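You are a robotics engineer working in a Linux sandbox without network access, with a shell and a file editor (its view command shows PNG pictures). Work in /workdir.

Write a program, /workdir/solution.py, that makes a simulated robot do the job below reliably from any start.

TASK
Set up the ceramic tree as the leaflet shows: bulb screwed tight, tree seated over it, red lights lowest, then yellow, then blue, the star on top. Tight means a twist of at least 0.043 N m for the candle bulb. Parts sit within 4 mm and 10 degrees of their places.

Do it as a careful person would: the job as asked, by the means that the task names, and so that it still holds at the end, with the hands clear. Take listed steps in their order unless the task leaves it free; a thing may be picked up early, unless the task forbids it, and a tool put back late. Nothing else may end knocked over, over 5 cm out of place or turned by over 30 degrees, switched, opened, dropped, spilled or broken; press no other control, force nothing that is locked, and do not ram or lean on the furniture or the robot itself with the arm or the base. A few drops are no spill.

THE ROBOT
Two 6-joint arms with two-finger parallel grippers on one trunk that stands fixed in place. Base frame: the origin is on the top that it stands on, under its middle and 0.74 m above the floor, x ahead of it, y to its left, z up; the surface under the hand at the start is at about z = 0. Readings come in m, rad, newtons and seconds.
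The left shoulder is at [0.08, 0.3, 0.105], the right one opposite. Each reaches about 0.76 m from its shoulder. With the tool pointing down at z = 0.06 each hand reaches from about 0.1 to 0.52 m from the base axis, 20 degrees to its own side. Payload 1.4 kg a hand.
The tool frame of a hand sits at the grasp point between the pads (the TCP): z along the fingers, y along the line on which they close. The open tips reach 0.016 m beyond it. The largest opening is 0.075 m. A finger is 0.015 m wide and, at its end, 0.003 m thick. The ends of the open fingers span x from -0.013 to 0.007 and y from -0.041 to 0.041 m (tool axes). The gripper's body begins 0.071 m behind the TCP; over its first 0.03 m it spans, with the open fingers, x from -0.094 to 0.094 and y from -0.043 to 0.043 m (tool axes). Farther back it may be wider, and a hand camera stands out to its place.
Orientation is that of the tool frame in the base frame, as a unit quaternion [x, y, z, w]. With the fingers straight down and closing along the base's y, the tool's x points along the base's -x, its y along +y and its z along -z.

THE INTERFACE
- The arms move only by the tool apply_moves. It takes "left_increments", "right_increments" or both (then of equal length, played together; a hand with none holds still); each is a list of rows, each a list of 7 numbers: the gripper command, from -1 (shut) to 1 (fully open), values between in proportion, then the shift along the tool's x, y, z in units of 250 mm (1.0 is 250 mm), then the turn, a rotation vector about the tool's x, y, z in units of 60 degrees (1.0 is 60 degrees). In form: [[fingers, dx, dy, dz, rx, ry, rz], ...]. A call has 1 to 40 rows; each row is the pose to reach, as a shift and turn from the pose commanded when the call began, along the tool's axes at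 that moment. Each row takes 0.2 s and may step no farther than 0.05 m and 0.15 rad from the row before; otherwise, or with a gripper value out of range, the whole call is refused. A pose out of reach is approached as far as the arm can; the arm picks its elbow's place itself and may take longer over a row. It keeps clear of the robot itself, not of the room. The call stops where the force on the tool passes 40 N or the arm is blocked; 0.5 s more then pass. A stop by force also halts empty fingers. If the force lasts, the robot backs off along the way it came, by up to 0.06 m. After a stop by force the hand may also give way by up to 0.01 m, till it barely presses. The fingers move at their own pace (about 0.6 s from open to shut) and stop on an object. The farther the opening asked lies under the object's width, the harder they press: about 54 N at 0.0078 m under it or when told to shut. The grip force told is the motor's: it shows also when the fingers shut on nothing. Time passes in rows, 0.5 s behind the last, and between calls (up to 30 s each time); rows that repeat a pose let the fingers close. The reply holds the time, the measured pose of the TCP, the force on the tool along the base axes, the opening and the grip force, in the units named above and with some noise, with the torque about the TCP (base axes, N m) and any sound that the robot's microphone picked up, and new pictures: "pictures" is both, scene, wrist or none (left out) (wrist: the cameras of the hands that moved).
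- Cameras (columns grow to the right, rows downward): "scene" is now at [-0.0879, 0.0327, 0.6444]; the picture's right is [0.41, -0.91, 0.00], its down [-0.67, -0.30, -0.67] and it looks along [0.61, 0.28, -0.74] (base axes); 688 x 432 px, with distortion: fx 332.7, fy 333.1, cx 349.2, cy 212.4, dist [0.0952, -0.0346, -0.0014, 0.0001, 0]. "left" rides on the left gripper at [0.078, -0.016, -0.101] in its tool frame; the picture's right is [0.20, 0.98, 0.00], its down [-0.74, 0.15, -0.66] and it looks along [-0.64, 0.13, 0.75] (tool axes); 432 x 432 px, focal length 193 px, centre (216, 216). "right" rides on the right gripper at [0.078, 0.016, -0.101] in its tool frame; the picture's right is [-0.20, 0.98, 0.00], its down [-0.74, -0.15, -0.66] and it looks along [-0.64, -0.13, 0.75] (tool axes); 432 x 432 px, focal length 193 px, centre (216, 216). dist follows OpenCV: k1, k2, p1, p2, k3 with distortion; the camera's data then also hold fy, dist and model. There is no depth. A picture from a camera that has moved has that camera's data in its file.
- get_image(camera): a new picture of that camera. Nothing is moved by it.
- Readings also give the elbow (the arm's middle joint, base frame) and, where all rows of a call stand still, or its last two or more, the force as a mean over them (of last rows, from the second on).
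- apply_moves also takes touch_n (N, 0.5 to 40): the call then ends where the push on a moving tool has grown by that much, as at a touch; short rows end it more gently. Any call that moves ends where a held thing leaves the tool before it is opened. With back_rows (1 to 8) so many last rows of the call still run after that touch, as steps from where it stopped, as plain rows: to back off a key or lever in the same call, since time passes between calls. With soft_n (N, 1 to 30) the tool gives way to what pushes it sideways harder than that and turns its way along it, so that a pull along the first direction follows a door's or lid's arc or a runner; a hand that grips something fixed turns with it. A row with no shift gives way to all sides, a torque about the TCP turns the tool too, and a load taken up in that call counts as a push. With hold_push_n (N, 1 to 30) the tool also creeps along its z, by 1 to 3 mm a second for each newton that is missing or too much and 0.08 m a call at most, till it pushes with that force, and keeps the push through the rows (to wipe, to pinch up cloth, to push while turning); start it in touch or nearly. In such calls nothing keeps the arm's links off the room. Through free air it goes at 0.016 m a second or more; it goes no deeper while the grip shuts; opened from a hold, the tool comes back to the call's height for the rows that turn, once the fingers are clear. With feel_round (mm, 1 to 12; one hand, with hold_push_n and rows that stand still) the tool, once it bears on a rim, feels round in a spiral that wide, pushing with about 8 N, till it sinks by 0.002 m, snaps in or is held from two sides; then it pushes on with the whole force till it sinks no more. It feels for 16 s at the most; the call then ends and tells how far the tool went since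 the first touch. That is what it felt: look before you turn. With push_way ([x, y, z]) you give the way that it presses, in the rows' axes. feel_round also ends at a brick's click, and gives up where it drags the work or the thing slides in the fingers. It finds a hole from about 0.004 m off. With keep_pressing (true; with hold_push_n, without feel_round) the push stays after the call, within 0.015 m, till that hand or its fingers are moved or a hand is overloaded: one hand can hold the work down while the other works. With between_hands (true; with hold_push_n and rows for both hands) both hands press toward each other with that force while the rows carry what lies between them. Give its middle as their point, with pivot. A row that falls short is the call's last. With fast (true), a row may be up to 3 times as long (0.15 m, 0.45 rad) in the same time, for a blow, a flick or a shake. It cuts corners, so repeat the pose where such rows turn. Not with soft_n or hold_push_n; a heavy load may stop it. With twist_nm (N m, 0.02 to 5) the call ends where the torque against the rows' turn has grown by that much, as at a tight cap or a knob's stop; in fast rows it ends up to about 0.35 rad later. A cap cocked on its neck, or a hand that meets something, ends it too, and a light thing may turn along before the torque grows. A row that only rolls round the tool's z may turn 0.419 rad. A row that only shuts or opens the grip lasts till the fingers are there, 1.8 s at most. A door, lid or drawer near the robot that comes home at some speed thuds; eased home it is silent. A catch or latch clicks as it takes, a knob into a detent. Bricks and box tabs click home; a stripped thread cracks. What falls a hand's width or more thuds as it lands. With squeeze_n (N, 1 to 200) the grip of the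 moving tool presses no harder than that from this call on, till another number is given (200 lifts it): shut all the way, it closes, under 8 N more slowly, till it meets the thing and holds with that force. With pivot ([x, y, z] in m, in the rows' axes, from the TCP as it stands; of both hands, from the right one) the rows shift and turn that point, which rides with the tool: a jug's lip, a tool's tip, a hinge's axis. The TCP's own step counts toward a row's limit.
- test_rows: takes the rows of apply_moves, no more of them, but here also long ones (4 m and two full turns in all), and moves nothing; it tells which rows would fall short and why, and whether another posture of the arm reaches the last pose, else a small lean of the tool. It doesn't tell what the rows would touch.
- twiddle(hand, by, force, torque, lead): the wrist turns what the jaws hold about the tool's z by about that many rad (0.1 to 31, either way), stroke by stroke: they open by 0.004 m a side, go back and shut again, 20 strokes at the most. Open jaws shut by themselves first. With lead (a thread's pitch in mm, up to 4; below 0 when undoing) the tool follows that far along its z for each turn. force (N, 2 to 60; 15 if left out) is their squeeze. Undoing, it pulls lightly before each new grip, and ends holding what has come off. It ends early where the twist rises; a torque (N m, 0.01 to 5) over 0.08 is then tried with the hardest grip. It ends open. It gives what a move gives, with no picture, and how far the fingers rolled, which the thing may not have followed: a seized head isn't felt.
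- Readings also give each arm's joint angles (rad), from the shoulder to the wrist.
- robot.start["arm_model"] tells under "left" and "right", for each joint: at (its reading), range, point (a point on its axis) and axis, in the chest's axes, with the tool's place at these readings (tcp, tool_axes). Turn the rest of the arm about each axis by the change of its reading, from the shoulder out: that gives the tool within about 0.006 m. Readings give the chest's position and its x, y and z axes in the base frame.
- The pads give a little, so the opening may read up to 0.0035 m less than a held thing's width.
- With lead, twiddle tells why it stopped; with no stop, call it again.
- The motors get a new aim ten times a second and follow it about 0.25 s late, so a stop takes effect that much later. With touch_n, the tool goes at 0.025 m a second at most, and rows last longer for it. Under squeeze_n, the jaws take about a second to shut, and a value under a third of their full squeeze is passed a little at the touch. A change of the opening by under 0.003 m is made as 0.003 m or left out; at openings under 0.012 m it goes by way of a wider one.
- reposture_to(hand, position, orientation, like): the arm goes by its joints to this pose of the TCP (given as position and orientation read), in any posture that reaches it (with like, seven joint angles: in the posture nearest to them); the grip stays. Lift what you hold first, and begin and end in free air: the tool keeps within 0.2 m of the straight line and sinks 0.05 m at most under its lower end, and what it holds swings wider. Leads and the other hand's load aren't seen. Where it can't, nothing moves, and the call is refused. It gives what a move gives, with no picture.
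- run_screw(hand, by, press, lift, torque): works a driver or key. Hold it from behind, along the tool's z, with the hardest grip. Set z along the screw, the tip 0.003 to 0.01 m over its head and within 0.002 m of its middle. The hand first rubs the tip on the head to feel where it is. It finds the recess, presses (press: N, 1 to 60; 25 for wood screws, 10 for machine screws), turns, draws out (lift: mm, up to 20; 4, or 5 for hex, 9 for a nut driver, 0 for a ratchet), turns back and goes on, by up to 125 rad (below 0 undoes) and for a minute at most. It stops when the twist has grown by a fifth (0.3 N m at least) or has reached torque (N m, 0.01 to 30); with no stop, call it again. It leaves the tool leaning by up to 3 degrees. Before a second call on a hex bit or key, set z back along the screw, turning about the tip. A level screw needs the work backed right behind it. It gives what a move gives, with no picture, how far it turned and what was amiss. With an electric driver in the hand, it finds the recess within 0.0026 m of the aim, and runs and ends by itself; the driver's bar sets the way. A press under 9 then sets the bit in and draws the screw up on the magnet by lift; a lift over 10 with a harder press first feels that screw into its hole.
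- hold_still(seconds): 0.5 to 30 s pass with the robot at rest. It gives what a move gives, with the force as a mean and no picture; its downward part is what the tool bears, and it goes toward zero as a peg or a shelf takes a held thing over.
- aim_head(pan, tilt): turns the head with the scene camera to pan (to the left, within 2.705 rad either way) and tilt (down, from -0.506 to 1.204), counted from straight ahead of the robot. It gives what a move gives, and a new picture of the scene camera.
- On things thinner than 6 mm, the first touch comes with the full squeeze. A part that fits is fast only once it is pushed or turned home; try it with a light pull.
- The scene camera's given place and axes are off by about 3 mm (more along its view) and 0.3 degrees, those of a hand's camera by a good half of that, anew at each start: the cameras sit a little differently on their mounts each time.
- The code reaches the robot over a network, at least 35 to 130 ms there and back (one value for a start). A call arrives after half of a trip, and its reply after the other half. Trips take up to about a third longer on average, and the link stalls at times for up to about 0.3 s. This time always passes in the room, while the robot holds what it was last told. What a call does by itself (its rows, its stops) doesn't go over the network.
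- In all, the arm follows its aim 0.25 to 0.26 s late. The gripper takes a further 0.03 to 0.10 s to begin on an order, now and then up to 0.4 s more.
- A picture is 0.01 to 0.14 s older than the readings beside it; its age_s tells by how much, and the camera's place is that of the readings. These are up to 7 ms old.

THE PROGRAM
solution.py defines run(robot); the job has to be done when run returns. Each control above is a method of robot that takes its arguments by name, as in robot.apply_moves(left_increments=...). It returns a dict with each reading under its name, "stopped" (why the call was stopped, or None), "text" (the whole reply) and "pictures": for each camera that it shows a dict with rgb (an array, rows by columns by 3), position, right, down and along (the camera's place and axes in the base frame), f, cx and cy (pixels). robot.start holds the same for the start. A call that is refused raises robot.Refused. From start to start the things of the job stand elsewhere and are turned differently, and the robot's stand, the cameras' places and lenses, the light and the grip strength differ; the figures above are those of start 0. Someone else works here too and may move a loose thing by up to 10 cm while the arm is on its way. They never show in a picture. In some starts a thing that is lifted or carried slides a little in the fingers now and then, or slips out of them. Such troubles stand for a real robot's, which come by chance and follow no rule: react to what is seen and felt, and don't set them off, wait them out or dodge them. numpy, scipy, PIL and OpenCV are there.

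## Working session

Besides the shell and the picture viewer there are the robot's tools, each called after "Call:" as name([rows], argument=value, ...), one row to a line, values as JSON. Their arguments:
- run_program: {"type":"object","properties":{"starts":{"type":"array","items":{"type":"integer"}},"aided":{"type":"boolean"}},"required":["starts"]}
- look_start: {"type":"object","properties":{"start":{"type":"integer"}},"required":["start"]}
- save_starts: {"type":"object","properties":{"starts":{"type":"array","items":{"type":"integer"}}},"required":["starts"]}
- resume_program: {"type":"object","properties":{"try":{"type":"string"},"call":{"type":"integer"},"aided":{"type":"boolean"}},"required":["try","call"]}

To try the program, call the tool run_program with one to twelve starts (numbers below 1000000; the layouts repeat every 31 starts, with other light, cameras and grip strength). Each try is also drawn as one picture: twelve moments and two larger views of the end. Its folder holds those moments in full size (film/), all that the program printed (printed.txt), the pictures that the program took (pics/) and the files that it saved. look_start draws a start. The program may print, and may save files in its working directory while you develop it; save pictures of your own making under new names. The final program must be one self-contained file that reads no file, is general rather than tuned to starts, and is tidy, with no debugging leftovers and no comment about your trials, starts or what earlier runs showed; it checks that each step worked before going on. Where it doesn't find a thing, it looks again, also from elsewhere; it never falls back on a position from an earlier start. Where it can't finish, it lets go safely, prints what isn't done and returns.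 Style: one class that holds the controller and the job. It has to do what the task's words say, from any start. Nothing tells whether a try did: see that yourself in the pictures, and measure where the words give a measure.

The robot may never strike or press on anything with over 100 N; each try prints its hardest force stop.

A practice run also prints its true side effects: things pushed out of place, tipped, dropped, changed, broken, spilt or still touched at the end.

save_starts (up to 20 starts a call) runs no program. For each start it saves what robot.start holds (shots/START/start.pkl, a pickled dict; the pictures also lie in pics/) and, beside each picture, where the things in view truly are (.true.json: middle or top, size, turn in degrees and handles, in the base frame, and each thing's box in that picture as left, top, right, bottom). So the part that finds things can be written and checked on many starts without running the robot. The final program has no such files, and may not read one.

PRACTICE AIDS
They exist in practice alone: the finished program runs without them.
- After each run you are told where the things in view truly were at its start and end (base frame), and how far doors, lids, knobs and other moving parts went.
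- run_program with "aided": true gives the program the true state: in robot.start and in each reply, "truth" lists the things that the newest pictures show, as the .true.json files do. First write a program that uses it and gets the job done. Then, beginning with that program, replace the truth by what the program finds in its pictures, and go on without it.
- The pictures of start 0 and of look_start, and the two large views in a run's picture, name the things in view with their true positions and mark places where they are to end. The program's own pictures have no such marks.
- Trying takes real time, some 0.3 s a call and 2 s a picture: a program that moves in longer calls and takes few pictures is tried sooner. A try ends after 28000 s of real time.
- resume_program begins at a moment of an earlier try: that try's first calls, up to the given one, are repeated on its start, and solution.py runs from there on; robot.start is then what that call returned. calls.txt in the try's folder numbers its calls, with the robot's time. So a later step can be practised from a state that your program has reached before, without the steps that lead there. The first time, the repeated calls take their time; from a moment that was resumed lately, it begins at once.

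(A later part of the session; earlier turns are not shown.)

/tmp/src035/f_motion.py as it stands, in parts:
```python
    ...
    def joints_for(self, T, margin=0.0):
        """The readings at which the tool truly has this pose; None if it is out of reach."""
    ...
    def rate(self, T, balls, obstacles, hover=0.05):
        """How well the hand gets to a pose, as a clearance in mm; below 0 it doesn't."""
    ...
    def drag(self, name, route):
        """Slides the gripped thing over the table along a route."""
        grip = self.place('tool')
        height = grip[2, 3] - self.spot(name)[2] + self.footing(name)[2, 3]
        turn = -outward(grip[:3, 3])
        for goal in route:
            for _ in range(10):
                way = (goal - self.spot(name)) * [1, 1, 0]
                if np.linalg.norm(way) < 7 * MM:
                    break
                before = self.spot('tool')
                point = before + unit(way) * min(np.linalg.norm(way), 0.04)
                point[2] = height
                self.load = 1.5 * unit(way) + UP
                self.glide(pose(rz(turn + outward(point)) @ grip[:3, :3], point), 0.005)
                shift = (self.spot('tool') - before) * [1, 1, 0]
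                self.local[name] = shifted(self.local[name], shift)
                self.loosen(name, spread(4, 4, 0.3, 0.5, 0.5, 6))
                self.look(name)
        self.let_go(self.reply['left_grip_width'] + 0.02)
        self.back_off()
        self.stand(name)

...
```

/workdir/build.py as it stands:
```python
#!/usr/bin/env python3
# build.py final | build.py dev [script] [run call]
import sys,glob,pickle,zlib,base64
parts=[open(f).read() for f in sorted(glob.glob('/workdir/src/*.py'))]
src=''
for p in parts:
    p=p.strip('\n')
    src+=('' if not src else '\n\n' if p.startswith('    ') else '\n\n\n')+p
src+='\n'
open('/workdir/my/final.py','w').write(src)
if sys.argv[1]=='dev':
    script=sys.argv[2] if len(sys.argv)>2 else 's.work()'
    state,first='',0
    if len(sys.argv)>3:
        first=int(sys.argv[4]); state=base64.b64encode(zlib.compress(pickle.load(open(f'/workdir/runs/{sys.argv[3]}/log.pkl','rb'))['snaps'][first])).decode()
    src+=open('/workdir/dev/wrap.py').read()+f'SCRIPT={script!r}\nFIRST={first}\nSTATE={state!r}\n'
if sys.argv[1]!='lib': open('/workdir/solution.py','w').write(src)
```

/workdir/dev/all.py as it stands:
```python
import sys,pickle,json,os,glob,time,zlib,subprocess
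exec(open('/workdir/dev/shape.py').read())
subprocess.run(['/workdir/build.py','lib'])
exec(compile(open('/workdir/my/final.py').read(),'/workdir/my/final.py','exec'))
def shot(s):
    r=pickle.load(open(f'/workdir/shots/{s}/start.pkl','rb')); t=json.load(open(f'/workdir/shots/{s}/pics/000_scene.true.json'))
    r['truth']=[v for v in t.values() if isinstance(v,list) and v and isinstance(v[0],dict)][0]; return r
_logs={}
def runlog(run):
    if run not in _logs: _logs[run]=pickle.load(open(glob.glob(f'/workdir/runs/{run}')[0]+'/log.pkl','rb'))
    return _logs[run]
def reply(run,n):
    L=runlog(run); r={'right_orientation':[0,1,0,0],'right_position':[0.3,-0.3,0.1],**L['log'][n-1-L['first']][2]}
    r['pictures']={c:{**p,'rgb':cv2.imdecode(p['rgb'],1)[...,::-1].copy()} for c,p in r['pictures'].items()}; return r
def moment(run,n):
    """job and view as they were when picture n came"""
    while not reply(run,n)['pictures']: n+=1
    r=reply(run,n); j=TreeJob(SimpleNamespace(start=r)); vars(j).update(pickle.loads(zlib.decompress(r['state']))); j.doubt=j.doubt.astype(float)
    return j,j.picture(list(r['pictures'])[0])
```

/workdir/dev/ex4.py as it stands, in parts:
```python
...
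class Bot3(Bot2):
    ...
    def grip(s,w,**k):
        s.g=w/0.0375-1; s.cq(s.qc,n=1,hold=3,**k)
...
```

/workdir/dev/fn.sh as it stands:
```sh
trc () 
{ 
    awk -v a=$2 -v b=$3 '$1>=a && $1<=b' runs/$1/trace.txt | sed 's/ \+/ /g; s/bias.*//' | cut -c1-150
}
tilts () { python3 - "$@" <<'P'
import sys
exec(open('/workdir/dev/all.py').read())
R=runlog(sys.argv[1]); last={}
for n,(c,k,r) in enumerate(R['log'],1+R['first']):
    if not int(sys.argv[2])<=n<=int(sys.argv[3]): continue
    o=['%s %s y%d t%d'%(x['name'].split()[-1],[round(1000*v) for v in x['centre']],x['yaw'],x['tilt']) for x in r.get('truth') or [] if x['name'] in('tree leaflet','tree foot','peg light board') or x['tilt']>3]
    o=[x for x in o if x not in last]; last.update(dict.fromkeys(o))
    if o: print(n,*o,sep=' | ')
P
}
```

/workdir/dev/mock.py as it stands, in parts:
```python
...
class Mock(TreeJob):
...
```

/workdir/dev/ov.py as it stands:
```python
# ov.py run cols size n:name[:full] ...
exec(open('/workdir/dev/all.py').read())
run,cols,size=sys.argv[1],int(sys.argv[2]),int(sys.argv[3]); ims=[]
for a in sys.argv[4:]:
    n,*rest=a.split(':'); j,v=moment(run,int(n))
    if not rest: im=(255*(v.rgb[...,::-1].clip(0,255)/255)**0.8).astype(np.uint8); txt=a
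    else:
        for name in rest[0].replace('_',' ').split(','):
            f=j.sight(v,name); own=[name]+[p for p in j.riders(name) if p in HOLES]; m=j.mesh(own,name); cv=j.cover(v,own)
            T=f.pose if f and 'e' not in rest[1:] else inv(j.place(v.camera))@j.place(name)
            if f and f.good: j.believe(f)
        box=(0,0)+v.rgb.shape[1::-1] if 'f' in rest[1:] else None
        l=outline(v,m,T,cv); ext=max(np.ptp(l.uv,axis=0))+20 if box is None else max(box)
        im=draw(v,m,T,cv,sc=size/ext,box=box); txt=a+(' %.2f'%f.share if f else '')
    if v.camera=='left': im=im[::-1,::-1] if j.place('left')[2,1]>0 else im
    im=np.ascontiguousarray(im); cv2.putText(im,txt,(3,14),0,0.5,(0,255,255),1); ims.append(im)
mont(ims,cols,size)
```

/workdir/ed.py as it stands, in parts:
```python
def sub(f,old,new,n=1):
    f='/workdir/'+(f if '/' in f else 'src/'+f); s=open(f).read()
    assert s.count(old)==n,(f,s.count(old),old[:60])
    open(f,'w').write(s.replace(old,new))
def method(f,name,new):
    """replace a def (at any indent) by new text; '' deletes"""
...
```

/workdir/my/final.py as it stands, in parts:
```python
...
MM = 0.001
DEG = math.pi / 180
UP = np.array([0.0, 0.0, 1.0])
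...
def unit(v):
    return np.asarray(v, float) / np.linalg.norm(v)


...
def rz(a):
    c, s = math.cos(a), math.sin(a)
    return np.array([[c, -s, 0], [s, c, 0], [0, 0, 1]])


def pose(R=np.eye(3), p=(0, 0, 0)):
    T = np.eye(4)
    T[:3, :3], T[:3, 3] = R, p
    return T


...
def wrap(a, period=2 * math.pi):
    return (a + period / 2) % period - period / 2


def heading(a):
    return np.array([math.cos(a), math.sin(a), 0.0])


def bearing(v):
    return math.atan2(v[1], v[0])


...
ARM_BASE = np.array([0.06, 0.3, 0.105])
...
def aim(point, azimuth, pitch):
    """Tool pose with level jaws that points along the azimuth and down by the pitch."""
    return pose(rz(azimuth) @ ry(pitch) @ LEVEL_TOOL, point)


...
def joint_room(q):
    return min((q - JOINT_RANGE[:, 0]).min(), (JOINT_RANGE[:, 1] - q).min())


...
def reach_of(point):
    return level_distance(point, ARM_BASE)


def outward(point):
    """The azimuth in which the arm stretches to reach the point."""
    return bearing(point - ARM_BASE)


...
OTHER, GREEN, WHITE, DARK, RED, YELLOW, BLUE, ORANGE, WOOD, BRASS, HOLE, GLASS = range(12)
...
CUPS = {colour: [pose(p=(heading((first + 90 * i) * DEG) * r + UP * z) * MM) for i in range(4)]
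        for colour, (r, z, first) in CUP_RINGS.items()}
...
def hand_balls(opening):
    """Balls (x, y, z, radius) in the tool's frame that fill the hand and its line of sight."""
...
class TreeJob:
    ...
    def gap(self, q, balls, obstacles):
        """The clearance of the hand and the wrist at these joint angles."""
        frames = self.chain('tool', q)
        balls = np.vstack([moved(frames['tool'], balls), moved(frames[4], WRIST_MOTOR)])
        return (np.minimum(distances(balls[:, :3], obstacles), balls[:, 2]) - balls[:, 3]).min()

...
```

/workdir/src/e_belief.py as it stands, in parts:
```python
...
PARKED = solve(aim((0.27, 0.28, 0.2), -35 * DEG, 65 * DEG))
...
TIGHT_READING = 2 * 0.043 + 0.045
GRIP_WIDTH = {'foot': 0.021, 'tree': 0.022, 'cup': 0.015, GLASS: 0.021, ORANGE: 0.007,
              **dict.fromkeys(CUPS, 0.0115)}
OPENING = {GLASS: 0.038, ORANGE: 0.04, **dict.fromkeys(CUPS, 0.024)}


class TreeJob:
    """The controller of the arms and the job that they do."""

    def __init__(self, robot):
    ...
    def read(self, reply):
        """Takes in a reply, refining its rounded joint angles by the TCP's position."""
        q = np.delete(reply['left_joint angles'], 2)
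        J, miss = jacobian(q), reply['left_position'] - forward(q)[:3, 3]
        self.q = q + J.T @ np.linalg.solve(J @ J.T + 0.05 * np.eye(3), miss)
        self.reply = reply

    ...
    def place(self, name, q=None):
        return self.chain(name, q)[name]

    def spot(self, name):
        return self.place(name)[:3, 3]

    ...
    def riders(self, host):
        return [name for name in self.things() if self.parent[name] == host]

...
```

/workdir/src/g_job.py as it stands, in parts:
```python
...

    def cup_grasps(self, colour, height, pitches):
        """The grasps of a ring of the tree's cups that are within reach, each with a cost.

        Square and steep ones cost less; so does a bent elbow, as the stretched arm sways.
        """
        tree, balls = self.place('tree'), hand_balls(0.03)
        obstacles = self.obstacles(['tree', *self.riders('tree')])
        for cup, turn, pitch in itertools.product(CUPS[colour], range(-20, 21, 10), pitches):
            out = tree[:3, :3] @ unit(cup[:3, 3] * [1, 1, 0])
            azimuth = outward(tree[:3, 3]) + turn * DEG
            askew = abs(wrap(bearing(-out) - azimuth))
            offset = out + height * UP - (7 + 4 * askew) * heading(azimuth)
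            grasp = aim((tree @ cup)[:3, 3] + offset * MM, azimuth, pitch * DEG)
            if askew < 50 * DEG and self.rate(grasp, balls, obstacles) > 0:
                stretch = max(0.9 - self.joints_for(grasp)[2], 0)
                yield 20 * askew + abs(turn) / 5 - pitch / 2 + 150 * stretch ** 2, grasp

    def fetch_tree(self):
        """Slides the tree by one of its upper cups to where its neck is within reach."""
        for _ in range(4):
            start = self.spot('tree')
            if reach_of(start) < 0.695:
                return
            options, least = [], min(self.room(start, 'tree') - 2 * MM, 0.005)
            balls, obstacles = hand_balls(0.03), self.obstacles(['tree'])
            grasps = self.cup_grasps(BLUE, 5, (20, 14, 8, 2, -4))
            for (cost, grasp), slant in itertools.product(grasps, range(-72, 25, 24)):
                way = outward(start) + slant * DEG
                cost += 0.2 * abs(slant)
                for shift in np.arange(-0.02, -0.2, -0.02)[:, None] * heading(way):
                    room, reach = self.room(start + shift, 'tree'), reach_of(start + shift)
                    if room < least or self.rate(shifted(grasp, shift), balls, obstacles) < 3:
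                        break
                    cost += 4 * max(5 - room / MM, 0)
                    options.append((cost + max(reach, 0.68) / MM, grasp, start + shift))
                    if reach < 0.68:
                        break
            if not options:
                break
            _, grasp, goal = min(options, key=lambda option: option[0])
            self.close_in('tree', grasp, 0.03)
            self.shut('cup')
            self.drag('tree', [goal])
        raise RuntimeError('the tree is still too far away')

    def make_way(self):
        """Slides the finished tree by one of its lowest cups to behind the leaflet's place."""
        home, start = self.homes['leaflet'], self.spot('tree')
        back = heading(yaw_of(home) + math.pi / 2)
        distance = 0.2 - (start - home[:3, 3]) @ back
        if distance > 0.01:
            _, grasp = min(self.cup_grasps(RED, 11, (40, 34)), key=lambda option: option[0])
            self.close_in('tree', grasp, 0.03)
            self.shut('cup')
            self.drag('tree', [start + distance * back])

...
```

```bash
cd /workdir; cat > /tmp/e2.py <<'E'
from ed import *
method('g_job.py','cup_grasps','''
    def cup_grasps(self, colour):
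        """The grasps of a ring of the tree's cups that are within reach, each with a cost.

        Square, level and steep ones cost less; so does a bent elbow, as the stretched arm sways.
        """
        height, short, roll, pitches = CUP_GRASPS[colour]
        tree, balls = self.place('tree'), hand_balls(0.03)
        obstacles = self.obstacles(['tree', *self.riders('tree')])
        for cup, turn, pitch in itertools.product(CUPS[colour], range(-20, 21, 10), pitches):
            out = tree[:3, :3] @ unit(cup[:3, 3] * [1, 1, 0])
            azimuth = outward(tree[:3, 3]) + turn * DEG
            askew = abs(wrap(bearing(-out) - azimuth))
            offset = out + height * UP - (short + 4 * askew) * heading(azimuth)
            grasp = aim((tree @ cup)[:3, 3] + offset * MM, azimuth, pitch * DEG)
            grasp = grasp @ pose(rz(roll * DEG))
            if askew < 50 * DEG and self.rate(grasp, balls, obstacles) > 0:
                stretch = max(0.9 - self.joints_for(grasp)[2], 0)
                yield 20 * askew + abs(turn) / 5 + abs(roll) - pitch / 2 + 150 * stretch ** 2, grasp
''')
sub('g_job.py',"grasps = self.cup_grasps(BLUE, 5, (20, 14, 8, 2, -4))","grasps = [*self.cup_grasps(BLUE), *self.cup_grasps(YELLOW)]")
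sub('g_job.py',"self.cup_grasps(RED, 11, (40, 34))","self.cup_grasps(RED)")
sub('e_belief.py',"""OPENING = {GLASS: 0.038, ORANGE: 0.04, **dict.fromkeys(CUPS, 0.024)}
""","""OPENING = {GLASS: 0.038, ORANGE: 0.04, **dict.fromkeys(CUPS, 0.024)}
# How the tree is gripped by a cup: so many mm above and short of it, at this roll and these
# pitches. The roll keeps the hand's camera off the table.
CUP_GRASPS = {RED: (11, 7, 0, (40, 34)), YELLOW: (5.5, 11, -33, (18, 14, 12, 10)),
              BLUE: (5, 7, 0, (20, 14, 8, 2, -4))}
""")
sub('e_belief.py',"'cup': 0.015,","'cup': 0.016,")
sub('f_motion.py',"""        turn = -outward(grip[:3, 3])
        for goal in route:""","""        turn, friction = -outward(grip[:3, 3]), 7 if 'tree' in self.seats else 1.5
        for goal in route:""")
sub('f_motion.py',"self.load = 1.5 * unit(way) + UP","self.load = friction * unit(way) + UP")
E
PYTHONPATH=/workdir python3 /tmp/e2.py; ./build.py dev; cat > /tmp/y.py <<'E'
import sys
exec(open('/workdir/dev/mock.py').read().split("if __name__")[0])
for st in [i for i in range(31) if i!=26]:
    m=Mock(st); m.q=PARKED
    r=reach_of(m.spot('tree'))
    if r<0.695: continue
    print(st,'%.3f'%r,[ '%.0f'%min([c for c,g in m.cup_grasps(k)],default=999) for k in (BLUE,YELLOW)],end='; ')
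print()
for reach in (0.78,0.79,0.8,0.81,0.82,0.83,0.835):
    row=[]
    for yaw in (0,10,20,30,45):
        def jig(L):
            a=-0.35; L['tree']=pose(rz(a+yaw*DEG),ARM_BASE*[1,1,0]+reach*heading(a))
        m=Mock(27,jig); m.q=PARKED
        row.append('/'.join('%3.0f'%min([c for c,g in m.cup_grasps(k)],default=999) for k in (BLUE,YELLOW)))
    print(reach,*row,sep='  ')
E
python3 /tmp/y.py; grep -h "shut cup" -A1 runs/03[345]*/trace.txt | head -4; python3 - <<'E'
exec(open('/workdir/dev/all.py').read())
import glob,re
w=[]
for f in sorted(glob.glob('/workdir/runs/03[45]*/trace.txt')):
    ns=[int(l.split()[0]) for l in open(f) if '> shut cup' in l]
    if ns:
        R=runlog(f.split('/')[-2]); w+=[round(R['log'][n-R['first']][2]['left_grip_width']*1000,1) for n in ns]
print(w)
E
```

```text
0 0.747 ['-2', '29']; 1 0.740 ['1', '38']; 2 0.764 ['8', '24']; 3 0.745 ['2', '38']; 4 0.754 ['-6', '32']; 5 0.756 ['6', '36']; 6 0.741 ['-0', '39']; 7 0.765 ['-8', '37']; 8 0.763 ['-3', '46']; 9 0.781 ['-0', '34']; 10 0.763 ['0', '999']; 11 0.732 ['-9', '36']; 12 0.780 ['-5', '38']; 13 0.785 ['1', '999']; 14 0.772 ['8', '29']; 15 0.739 ['-3', '30']; 16 0.722 ['-1', '39']; 17 0.756 ['-8', '41']; 18 0.716 ['-1', '33']; 19 0.756 ['999', '999']; 20 0.722 ['-3', '30']; 21 0.786 ['5', '34']; 22 0.802 ['18', '35']; 23 0.747 ['-1', '999']; 24 0.769 ['-6', '36']; 25 0.774 ['10', '29']; 27 0.738 ['3', '26']; 28 0.732 ['-10', '37']; 29 0.725 ['-4', '999']; 30 0.751 ['-4', '31']; 
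0.78   12/ 37    7/ 40    3/ 44   -1/999   -6/ 40
0.79   15/ 39   10/ 43    5/ 55    1/999   -4/ 43
0.8   20/ 44   13/ 54    8/999    4/999   -1/ 46
0.81   40/ 63   24/999   15/999    9/999    4/ 56
0.82  999/999  999/999   41/999   28/999   20/999
0.83  999/999  999/999  999/999  999/999  999/999
0.835  999/999  999/999  999/999  999/999  999/999
76 > shut cup t=152
77 > drag tree t=154
--
957 > shut cup t=1766
[14.9, 15.7, 14.8, 15.3, 15.0, 15.5, 14.9, 15.1, 14.8, 15.1, 15.6, 15.0, 14.8, 14.9, 15.0, 15.1, 15.6, 14.9, 14.8, 15.0, 14.8, 15.3, 15.1, 15.1, 15.1, 15.0]
```

```bash
cd /workdir; cat > /tmp/y2.py <<'E'
import sys
exec(open('/workdir/dev/mock.py').read().split("if __name__")[0])
a=-0.3
def jig(L):
    L['tree']=pose(rz(a),ARM_BASE*[1,1,0]+0.8*heading(a)); L['foot']=pose(p=(0.3,-0.3,0)); L['leaflet']=pose(p=(0.3,-1,0))
m=Mock(27,jig); m.q=PARKED
balls=hand_balls(0.03); obs=m.obstacles(['tree'])
for roll in (0,-20,-33,-45,-60,20,33,45,60):
  row=[]
  for pitch in (22,18,14,12,10,6):
    best=0
    for reach in np.arange(0.76,0.86,0.002):
        g=aim(ARM_BASE*[1,1,0]+(reach-0.072)*heading(a)+0.0625*UP,a,pitch*DEG)@pose(rz(roll*DEG))
        q=m.joints_for(g)
        if q is None or joint_room(q)<0.06: break
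        best=reach; gap=m.gap(q,balls,obs)
    row.append('%.3f/%3.0f'%(best,gap*1000))
  print(roll,*row)
E
python3 /tmp/y2.py
```

```text
0 0.806/  9 0.816/ -0 0.826/ -9 0.830/-13 0.834/-18 0.840/-26
-20 0.806/ 19 0.816/ 10 0.826/  1 0.830/ -3 0.834/ -7 0.840/-15
-33 0.808/ 29 0.818/ 21 0.828/ 12 0.832/  8 0.834/  4 0.840/ -4
-45 0.810/ 41 0.820/ 33 0.830/ 25 0.832/ 21 0.836/ 17 0.842/  9
-60 0.816/ 40 0.824/ 41 0.832/ 41 0.834/ 40 0.838/ 37 0.842/ 29
20 0.806/  8 0.816/ -1 0.826/ -9 0.830/-14 0.834/-18 0.840/-26
33 0.808/ 13 0.818/  4 0.828/ -5 0.832/ -9 0.834/-13 0.840/-21
45 0.810/ 21 0.820/ 12 0.830/  3 0.832/ -1 0.836/ -5 0.842/-13
60 0.816/ 34 0.824/ 26 0.832/ 17 0.834/ 13 0.838/  9 0.842/  1
```

```bash
cd /workdir; cat > /tmp/y.py <<'E'
import sys
exec(open('/workdir/dev/mock.py').read().split("if __name__")[0])
for reach in (0.79,0.8,0.81,0.815,0.82,0.83,0.835):
    row=[]
    for yaw in (0,10,20,30,45):
        def jig(L):
            a=-0.3; L['tree']=pose(rz(a+yaw*DEG),ARM_BASE*[1,1,0]+reach*heading(a)); L['foot']=pose(p=(0.3,-0.3,0)); L['leaflet']=pose(p=(0.3,-1,0))
        m=Mock(27,jig); m.q=PARKED
        row.append('/'.join('%3.0f'%min([c for c,g in m.cup_grasps(k)],default=999) for k in (BLUE,YELLOW)))
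    print(reach,*row,sep='  ')
R=runlog('035_start244'); print(sorted(R['snaps'])[:8])
for n in sorted(R['snaps'])[:8]:
    m=Mock(27); vars(m).update(pickle.loads(R['snaps'][n]))
    if 'tree' in m.parent: print(n,np.round(m.spot('tree'),3),np.round(m.spot('foot'),3),['%3.0f'%min([c for c,g in m.cup_grasps(k)],default=999) for k in (BLUE,YELLOW)])
E
python3 /tmp/y.py
```

```text
0.79   15/ 24   10/ 26    5/ 29    1/ 33   -4/ 41
0.8   20/ 25   13/ 27    8/ 31    4/ 35   -1/ 43
0.81   40/ 28   24/ 29   15/ 33    9/ 38    4/ 51
0.815  999/ 29   38/ 31   23/ 35   16/ 41    9/ 60
0.82  999/ 31  999/ 33   41/ 38   28/ 46   20/ 77
0.83  999/ 45  999/ 45  999/ 55  999/ 80  999/999
0.835  999/ 57  999/ 61  999/999  999/999  999/999
[3, 31, 34, 39, 64, 69, 74, 79]
3 [ 0.76  0.07 -0.  ] [0.57 0.   0.  ] ['  1', ' 26']
31 [ 0.76  0.07 -0.  ] [0.51 0.14 0.  ] ['  1', ' 26']
34 [ 0.76  0.07 -0.  ] [0.51 0.14 0.  ] ['  1', ' 26']
39 [ 0.83  0.03 -0.  ] [0.51 0.14 0.  ] [' 37', ' 30']
64 [ 0.84  0.03 -0.  ] [0.51 0.14 0.  ] ['999', ' 34']
69 [ 0.84  0.03 -0.  ] [0.51 0.14 0.  ] ['999', ' 33']
74 [ 0.84  0.03 -0.  ] [0.51 0.14 0.  ] ['999', ' 33']
79 [ 0.84  0.03 -0.  ] [0.51 0.14 0.  ] ['999', ' 32']
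```

```bash
cd /workdir; ./build.py dev "s._short=1; s.finish()" 035_start244 39
```

```text
(no output)
```

Call:
resume_program(try="035_start244", call=39)

```text
start 244: the program ran to its end; ended at 349 s after 163 calls; force stops 0; side effects: none; picture: runs/038_start244/film.png
truly, at the start (base frame, m): tree foot middle [0.578, 0.005, 0.027], turned 159.0 degrees; glazed tree middle [0.764, 0.077, 0.094], turned 167.0 degrees; peg light middle [0.42, 0.043, 0.022], turned 180.0 degrees; peg light middle [0.38, 0.004, 0.022], turned 180.0 degrees; peg light middle [0.34, -0.036, 0.022], turned 180.0 degrees; peg light middle [0.3, 0.044, 0.022], turned 180.0 degrees; peg light middle [0.42, -0.037, 0.022], turned 180.0 degrees; peg light middle [0.38, 0.044, 0.022], turned 180.0 degrees; peg light middle [0.34, 0.004, 0.022], turned 180.0 degrees; peg light middle [0.3, -0.036, 0.022], turned 180.0 degrees; peg light middle [0.42, 0.003, 0.022], turned 180.0 degrees; peg light middle [0.38, -0.036, 0.022], turned 180.0 degrees; peg light middle [0.34, 0.044, 0.022], turned 180.0 degrees; peg light middle [0.3, 0.004, 0.022], turned 180.0 degrees; tree star middle [0.255, -0.03, 0.035], turned 180.0 degrees; candle bulb middle [0.255, 0.035, 0.029], turned 180.0 degrees
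truly, at the end (base frame, m): tree foot middle [0.509, 0.144, 0.027], turned 171.0 degrees; glazed tree middle [0.509, 0.145, 0.122], turned 171.0 degrees; peg light middle [0.42, 0.044, 0.022], turned 180.0 degrees; peg light middle [0.38, 0.004, 0.022], turned 180.0 degrees; peg light middle [0.465, 0.206, 0.056], turned 173.0 degrees; peg light middle [0.3, 0.044, 0.022], turned 180.0 degrees; peg light middle [0.419, -0.036, 0.022], turned 180.0 degrees; peg light middle [0.38, 0.044, 0.022], turned 180.0 degrees; peg light middle [0.34, 0.004, 0.022], turned 180.0 degrees; peg light middle [0.299, -0.036, 0.022], turned 180.0 degrees; peg light middle [0.42, 0.004, 0.022], turned 180.0 degrees; peg light middle [0.379, -0.036, 0.022], turned 180.0 degrees; peg light middle [0.34, 0.044, 0.022], turned 180.0 degrees; peg light middle [0.3, 0.004, 0.022], turned 180.0 degrees; tree star middle [0.254, -0.03, 0.035], turned 180.0 degrees; peg light board middle [0.335, 0.004, 0.008], turned 180.0 degrees
The tree is set up.

calls 202 pics 64 cpu 13
```

```bash
cd /workdir; . dev/fn.sh; trc 038_start244 39 100 | cut -c1-130 | awk '/> pick bulb/{exit} {print}'; python3 dev/ov.py 038_start244 3 432 51 55 62 2>&1 | tail -3
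```

```text
39 > survey t=79
39 > set_bulb t=79
39 > fetch_foot t=79
39 > fetch_tree t=79
39 > close_in tree t=79
39 > travel tree t=79
40 move 23 by [ 431.4 -186.4 -50.1] err [ 1.4 -2.4 -1.9] 
41 saw tree sh 0.68 n 664 sur 1.1 [ 0.6 2.9 0.2 0.2 -0.1 -0.1] at [830.6 29.7 -0.1] err
42 move 2 by [ 12.4 -15.3 -8.2] err [ 1.1 -0.8 0.5] 
43 saw tree sh 0.64 n 743 sur 0.6 [ 0.2 0.6 0.2 0.1 -0.1 0.1] at [830.5 29.8 -0.1] err
44 move 2 by [ 10.8 -13.7 -5.9] err [-0.1 -1.1 -0.6] 
45 saw tree sh 0.64 n 851 sur 0.5 [ 0.1 0.2 -0. 0. -0.1 0.1] at [830.5 29.7 -0.1] err
46 move 2 by [ 8.2 -13.8 -7.3] err [ 0.9 0.7 -0.3] 
47 saw tree sh 0.64 n 856 sur 0.4 [-0.1 0.2 -0. -0.1 -0. 0.1] at [830.5 29.8 -0.1] err
48 move 2 by [ 7.9 -11.7 -7.1] err [ 0.3 -0.5 1.3] 
49 saw tree sh 0.65 n 857 sur 0.4 [-0.2 -0.3 0.1 -0.1 -0. 0.1] at [830.4 29.8 -0.1] err
50 move 4 by [0.5 1.7 1.2] err [-1.3 1.5 -1.5] 
51 saw tree sh 0.65 n 870 sur 0.5 [-0.1 0.4 0. 0. -0. 0. ] at [830.4 29.8 -0.1] err
52 move 7 by [ 10.7 -0.9 -28.4] err [ 0.8 1.3 -0.8] 
53 saw tree sh 0.60 n 928 sur 2.0 [-0.2 2.1 -0.1 0.1 -0. 0.2] at [830.6 30. -0.1] err
54 move 6 by [ 9. 1.3 -18.8] err [-0.2 1.2 -4.7] 
55 move 4 by [-0.2 1. -4.7] err [-0.1 0.3 0.7] 
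56 saw tree sh 0.58 n 803 sur 2.0 [ 2.7 1.1 -0.1 -0. -0.1 0.2] at [830.9 29.9 -0.1] err
56 > shut cup t=105
57 > drag tree t=107
58 move 12 by [-37.8 13.5 -0.4] err [-1.9 1.2 -0.5] 
59 saw tree sh 0.58 n 869 sur 0.7 [ 2.1 0.4 0.7 -0.1 -0.1 0.7] at [797.3 42.3 -0.1] err
60 move 12 by [-37.6 13.4 -0.4] err [-2.1 0. -0.1] 
61 saw tree sh 0.55 n 873 sur 0.2 [-0. -0.3 -0.2 0.1 -0. 0.5] at [761.7 55.1 -0.1] err
62 move 12 by [-37.7 13.1 -0.3] err [-0.5 0.6 0. ] 
63 saw tree sh 0.54 n 896 sur 0.1 [ 0.3 0.1 0.1 -0. 0. 0.1] at [724.6 67.1 -0.1] err
64 move 9 by [-26.4 9.4 -0.3] err [-0.2 0.2 0.2] 
65 saw tree sh 0.54 n 872 sur 0.4 [ 0. 0.5 -0.3 -0.1 0.1 0.5] at [698.3 76.5 -0.1] err
65 > let_go t=123
66 move 3 by [0. 0. 0.] err [ 0.1 -0.2 0.8] 
68 move 12 by [-20.1 4.2 44.7] err [-2.1 -0.7 5.2] 
69 saw tree sh 0.64 n 870 sur 0.2 [ 0.7 -0.7 -0.1 -0.1 -0. -0.4] at [698.8 75.8 -0. ] err
```

View /workdir/runs/038_start244/film.png

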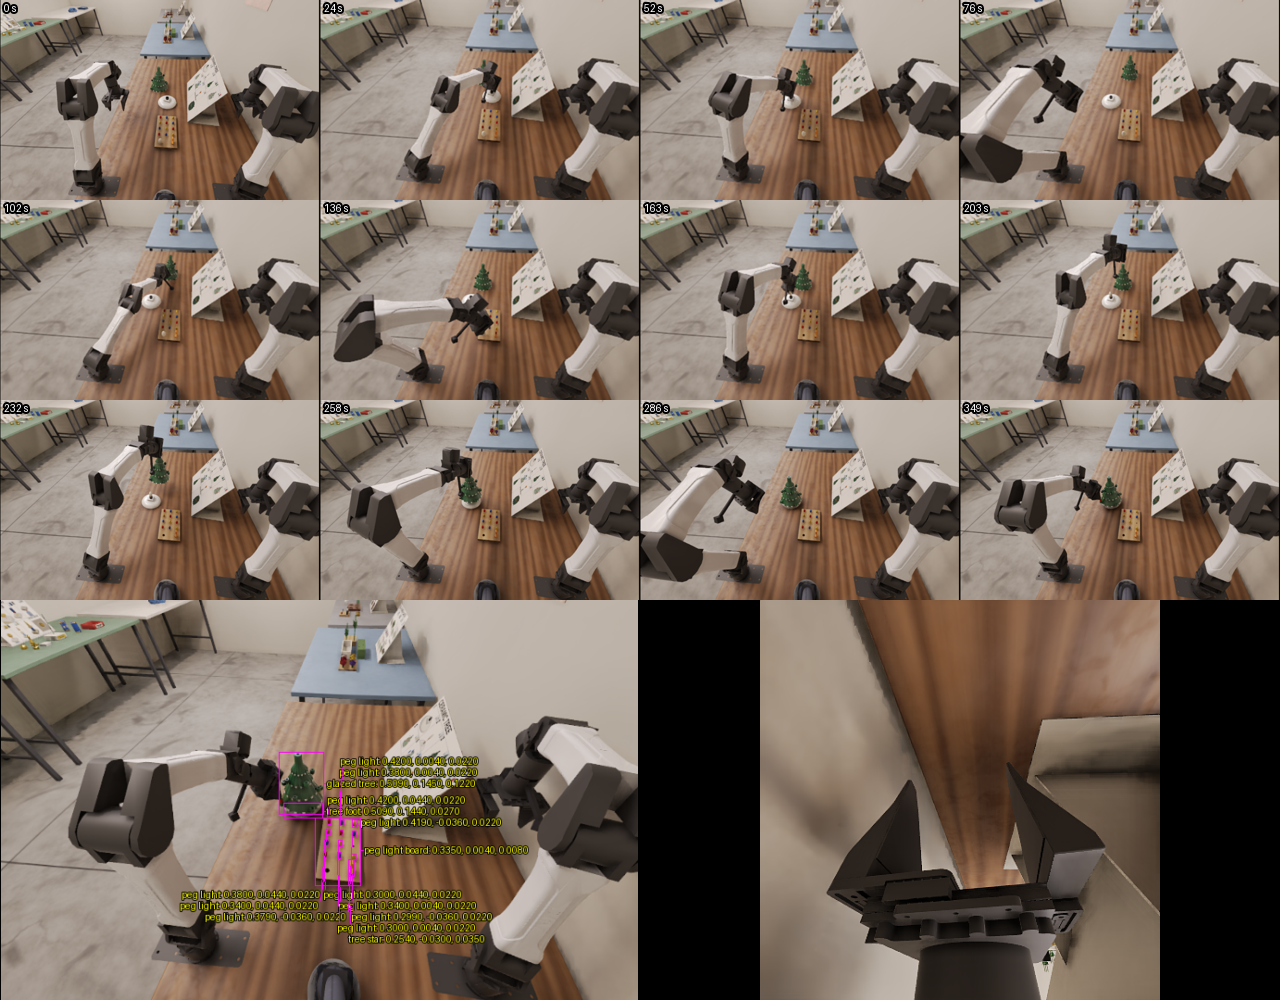

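```bash
cd /workdir; grep -n "> make_way" runs/035_start267/trace.txt; n=$(grep "> make_way" runs/035_start267/trace.txt | head -1 | cut -d' ' -f1); . dev/fn.sh; trc 035_start267 $((n+14)) $((n+40)) | cut -c1-130
```

```text
1295:882 > make_way t=1637
1335:905 > make_way t=1679
896 move 12 by [40. -1.7 0.2] err [18.1 0.7 1.5] 
897 saw tree sh 0.60 n 484 sur 1.3 [ 4.2 0.2 0.5 -0.3 0.2 2.1] at [512.6 136.8 27.9] err
898 TEXT ['stopped in row 13 (left hand): the force on the tool passed its limit at 40 N (the readings are from after the stop); t
898 SETBACK drag the arm stopped: stopped in row 13 (left hand): the force on the tool passed its limit at 40 N (the readings are 
898 > recover t=1664
898 > let_go t=1664
899 move 3 by [0. 0. 0.] err [-0.3 -0. 0.1] 
901 move 12 by [-19.9 -0.2 45. ] err [-1.3 -0.7 3.4] 
902 sight scene tree BAD sh 0.27 n 63 sur 3.1 [-0.1 2.1 4.9 -0.3 -0.4 -0. ]
902 sight scene tree BAD sh 0.06 n 611 sur 1.4 [ 7.3 -10.5 0.1 0. 0. -23. ]
902 sight scene tree BAD sh 0.12 n 218 sur 0.4 [ 0.9 0.4 -1.1 -0. 0. -5.8]
902 sight scene tree BAD sh 0.06 n 646 sur 0.8 [ 0.6 1.7 -0.1 -0. 0. 32. ]
902 sight scene tree BAD sh 0.07 n 550 sur 1.6 [ 6.7 -7.1 1.3 0. 0. -53.9]
902 sight scene tree BAD sh 0.27 n 63 sur 3.1 [-0.1 2.1 4.9 -0.3 -0.4 -0. ]
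902 saw tree sh 0.64 n 65 sur 1.6 SLACK [-23.5 -11. -4.6 -0.3 -0.1 0.4] at [534.2 133. 28. ] err
902 > survey t=1671
902 > travel t=1671
903 move 14 by [-168.5 166.7 106.4] err [0.7 0.6 1. ] 
904 saw leaflet sh 0.79 n 542 sur 0.1 [-0.1 -0.2 0.3 0. 0. 0. ] at [ 407.8 -197.4 3.7] yaw-97 err
904 saw board sh 0.65 n 369 sur 1.8 [-1.1 -0. -1.5 0.1 0. 0. ] at [294.7 75.3 0.1] err
904 saw tree sh 0.74 n 534 sur 1.2 [-1.5 -1.5 -1.4 0.2 0. -0.8] at [535. 133. 28.] err
905 saw board sh 0.67 n 383 sur 1.3 [-0.9 -2.1 1.4 0. -0.1 0.1] at [294.7 75.3 0.1] err
905 saw tree sh 0.78 n 311 sur 1.2 [-0.9 -0.4 0.1 0.2 -0.1 0.2] at [535.1 133.1 28. ] err
905 > make_way t=1679
905 > close_in tree t=1679
905 > travel tree t=1679
906 move 9 by [127.5 -85.5 -66.5] err [-0.8 -2. -2.4] 
907 saw tree sh 0.67 n 648 sur 0.5 [-0.7 0. -0.7 0. -0. 0. ] at [535.2 133. 27.9] err
908 move 2 by [ 11.4 -21.1 -11.5] err [-0.9 -1.1 -1.9] 
909 move 2 by [ 9.3 -21.3 -10.7] err [-0. -0.6 -1.3] 
910 move 2 by [ 8.1 -21.5 -9.8] err [0.1 0.5 0.8] 
911 move 2 by [ 6.1 -21. -7.2] err [-1.2 -0.3 -0.5] 
912 move 4 by [-0.6 -0.4 -0.4] err [0.4 0. 0.7] 
913 saw tree sh 0.59 n 740 sur 0.4 [ 0.6 0.6 0.1 0.1 -0. -0. ] at [535.1 133. 27.9] err
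914 move 6 by [ 12.1 0.1 -26.2] err [-0.4 1.1 -1.4] 
915 saw tree sh 0.54 n 603 sur 1.7 [ 1.1 -1.3 0.1 0. -0.2 0.3] at [535. 133.1 28. ] err
916 move 6 by [ 7.4 2.3 -19.2] err [ 0.7 0.7 -0.7] 
917 move 4 by [ 0.7 0.5 -0.8] err [0.4 0.8 1.1] 
918 move 4 by [0.4 0.8 1.1] err [-0. -0.6 1.6] 
919 move 4 by [-0. -0.6 1.6] err [ 0.1 -0.5 1.4] 
920 move 4 by [ 0.1 -0.6 1.4] err [-0.2 -0.2 1.3] 
921 saw tree sh 0.62 n 496 sur 1.0 [ 1.2 0.6 0.2 -0.1 0.1 0.1] at [534.9 133.2 28. ] err
921 > shut cup t=1702
922 > drag tree t=1704
```

```bash
cd /workdir; ./build.py dev "s.finish()" 035_start267 882
```

```text
(no output)
```

Call:
resume_program(try="035_start267", call=882)

```text
start 267: the program ran to its end; ended at 1746 s after 49 calls; force stops 0; side effects: none; picture: runs/039_start267/film.png
truly, at the start (base frame, m): tree foot middle [0.592, 0.029, 0.027], turned -178.0 degrees; glazed tree middle [0.764, 0.024, 0.094], turned 177.0 degrees; peg light middle [0.313, 0.165, 0.022], turned -130.0 degrees; peg light middle [0.329, 0.111, 0.022], turned -129.0 degrees; peg light middle [0.346, 0.056, 0.022], turned -133.0 degrees; peg light middle [0.256, 0.059, 0.022], turned -114.0 degrees; peg light middle [0.38, 0.125, 0.025], turned -127.0 degrees; peg light middle [0.289, 0.128, 0.026], turned -126.0 degrees; peg light middle [0.31, 0.075, 0.022], turned -130.0 degrees; peg light middle [0.327, 0.021, 0.022], turned -138.0 degrees; peg light middle [0.348, 0.146, 0.022], turned -130.0 degrees; peg light middle [0.365, 0.091, 0.022], turned -130.0 degrees; peg light middle [0.272, 0.093, 0.024], turned -129.0 degrees; peg light middle [0.291, 0.04, 0.022], turned -129.0 degrees; tree star middle [0.302, -0.016, 0.035], turned -125.0 degrees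; candle bulb middle [0.243, 0.015, 0.029], turned -128.0 degrees
truly, at the end (base frame, m): tree foot middle [0.688, 0.125, 0.027], turned -23.0 degrees; glazed tree middle [0.689, 0.126, 0.122], turned -23.0 degrees; peg light middle [0.62, 0.098, 0.056], turned 20.0 degrees; peg light middle [0.647, 0.109, 0.144], turned -72.0 degrees; tree star middle [0.689, 0.125, 0.234], turned -26.0 degrees; peg light board middle [0.29, 0.078, 0.008], turned -116.0 degrees; tree leaflet middle [0.488, 0.028, 0.133], turned -94.0 degrees
The tree is set up.

calls 931 pics 19 cpu 5
```

```bash
cd /workdir; . dev/fn.sh; trc 039_start267 894 915 | cut -c1-130; python3 - <<'E'
exec(open('/workdir/dev/all.py').read())
R=runlog('039_start267')
for n,(c,k,r) in enumerate(R['log'],1+R['first']):
    if 893<=n<=912: print(n,r['left_contact_force'],r['left_grip_width'])
E
```

```text
894 move 4 by [ 1.1 0.1 -0. ] err [ 0.2 -0.9 1.1] 
895 move 4 by [ 0.2 -0.9 1.1] err [ 0.1 -0.4 0.8] 
896 saw tree sh 0.62 n 488 sur 0.8 [ 0.7 0.3 0.3 -0.1 0.1 0. ] at [494.2 136.9 27.9] err
896 > shut cup t=1658
897 > drag tree t=1660
898 move 12 by [40. -1.7 0.2] err [5. 2. 0.5] 
899 saw tree sh 0.56 n 491 sur 2.2 [ 5.7 -1.5 1.6 -0.3 0.2 3.8] at [525.4 137.4 28.1] err
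900 move 12 by [39.9 -2.2 1.5] err [ 0.8 -0. 1.2] 
901 saw tree sh 0.56 n 507 sur 0.9 [ 1.5 -1.1 0.7 0.2 0. 1.2] at [563.9 137.1 28.2] err
902 move 12 by [39.9 -2.8 1.4] err [ 0.6 -0.4 1.2] 
903 saw tree sh 0.57 n 515 sur 1.1 [ 1.5 -1.1 1. -0.3 0.2 1.3] at [602.4 136.4 28.3] err
904 move 12 by [39.8 -3.8 1.5] err [ 0.2 -0.1 0.9] 
905 saw tree sh 0.57 n 496 sur 1.3 [ 1.7 -1.5 1.2 -0.2 0.3 1.6] at [641.2 134.9 28.5] err
906 move 12 by [39.6 -5.6 1.3] err [ 0.8 -0.3 0.6] 
907 saw tree sh 0.55 n 492 sur 1.3 [ 1.4 -1.7 1.3 -0.3 0.2 1.7] at [679.5 131.9 28.8] err
908 move 6 by [11.5 -3.9 0.9] err [-0.6 1.1 -0. ] 
909 saw tree sh 0.57 n 504 sur 1.2 [ 1.4 -0.8 0.9 0.1 -0. 1.1] at [690.9 128.3 29. ] err
909 > let_go t=1684
910 move 3 by [0. 0. 0.] err [ 1.1 -0.1 1.8] 
912 move 12 by [-19.9 -2.2 44.9] err [-1.8 -1.7 5. ] 
913 saw tree sh 0.57 n 742 sur 0.7 [ 0.8 3.8 -0.7 0. -0.1 -0.4] at [688.8 125.2 28. ] err
913 > inspect t=1691
913 > travel t=1691
914 move 19 by [-327.9 183.9 106.3] err [-0.9 -0.2 -3.2] 
893 [0.9, 0.1, 1.6] 0.0302
894 [-0.4, 0.0, 0.6] 0.0302
895 [-0.9, 0.8, -0.7] 0.0302
896 [-1.6, 1.0, -0.3] 0.0302
897 [1.0, -1.1, 0.6] 0.0151
898 [-9.8, -0.4, -0.2] 0.0151
899 [-9.7, -0.2, 0.7] 0.0151
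900 [-8.3, 0.2, -0.9] 0.0151
901 [-9.5, -0.3, -0.5] 0.0151
902 [-9.4, 1.1, -1.3] 0.0151
903 [-9.3, 0.2, -0.2] 0.0151
904 [-9.0, 0.6, -0.3] 0.0151
905 [-9.7, 1.5, -1.3] 0.0151
906 [-9.8, 0.6, -1.3] 0.0151
907 [-9.8, 1.2, -1.2] 0.0151
908 [-9.9, 2.2, -1.7] 0.0151
909 [-8.9, 1.5, -1.8] 0.0151
910 [1.0, -1.1, 0.7] 0.0151
911 [-1.0, -0.3, 0.1] 0.0353
912 [1.3, 0.0, -0.5] 0.0353
```

```bash
cd /workdir; ./build.py dev; awk 'length>100' my/final.py | head
```

```text
(no output)
```

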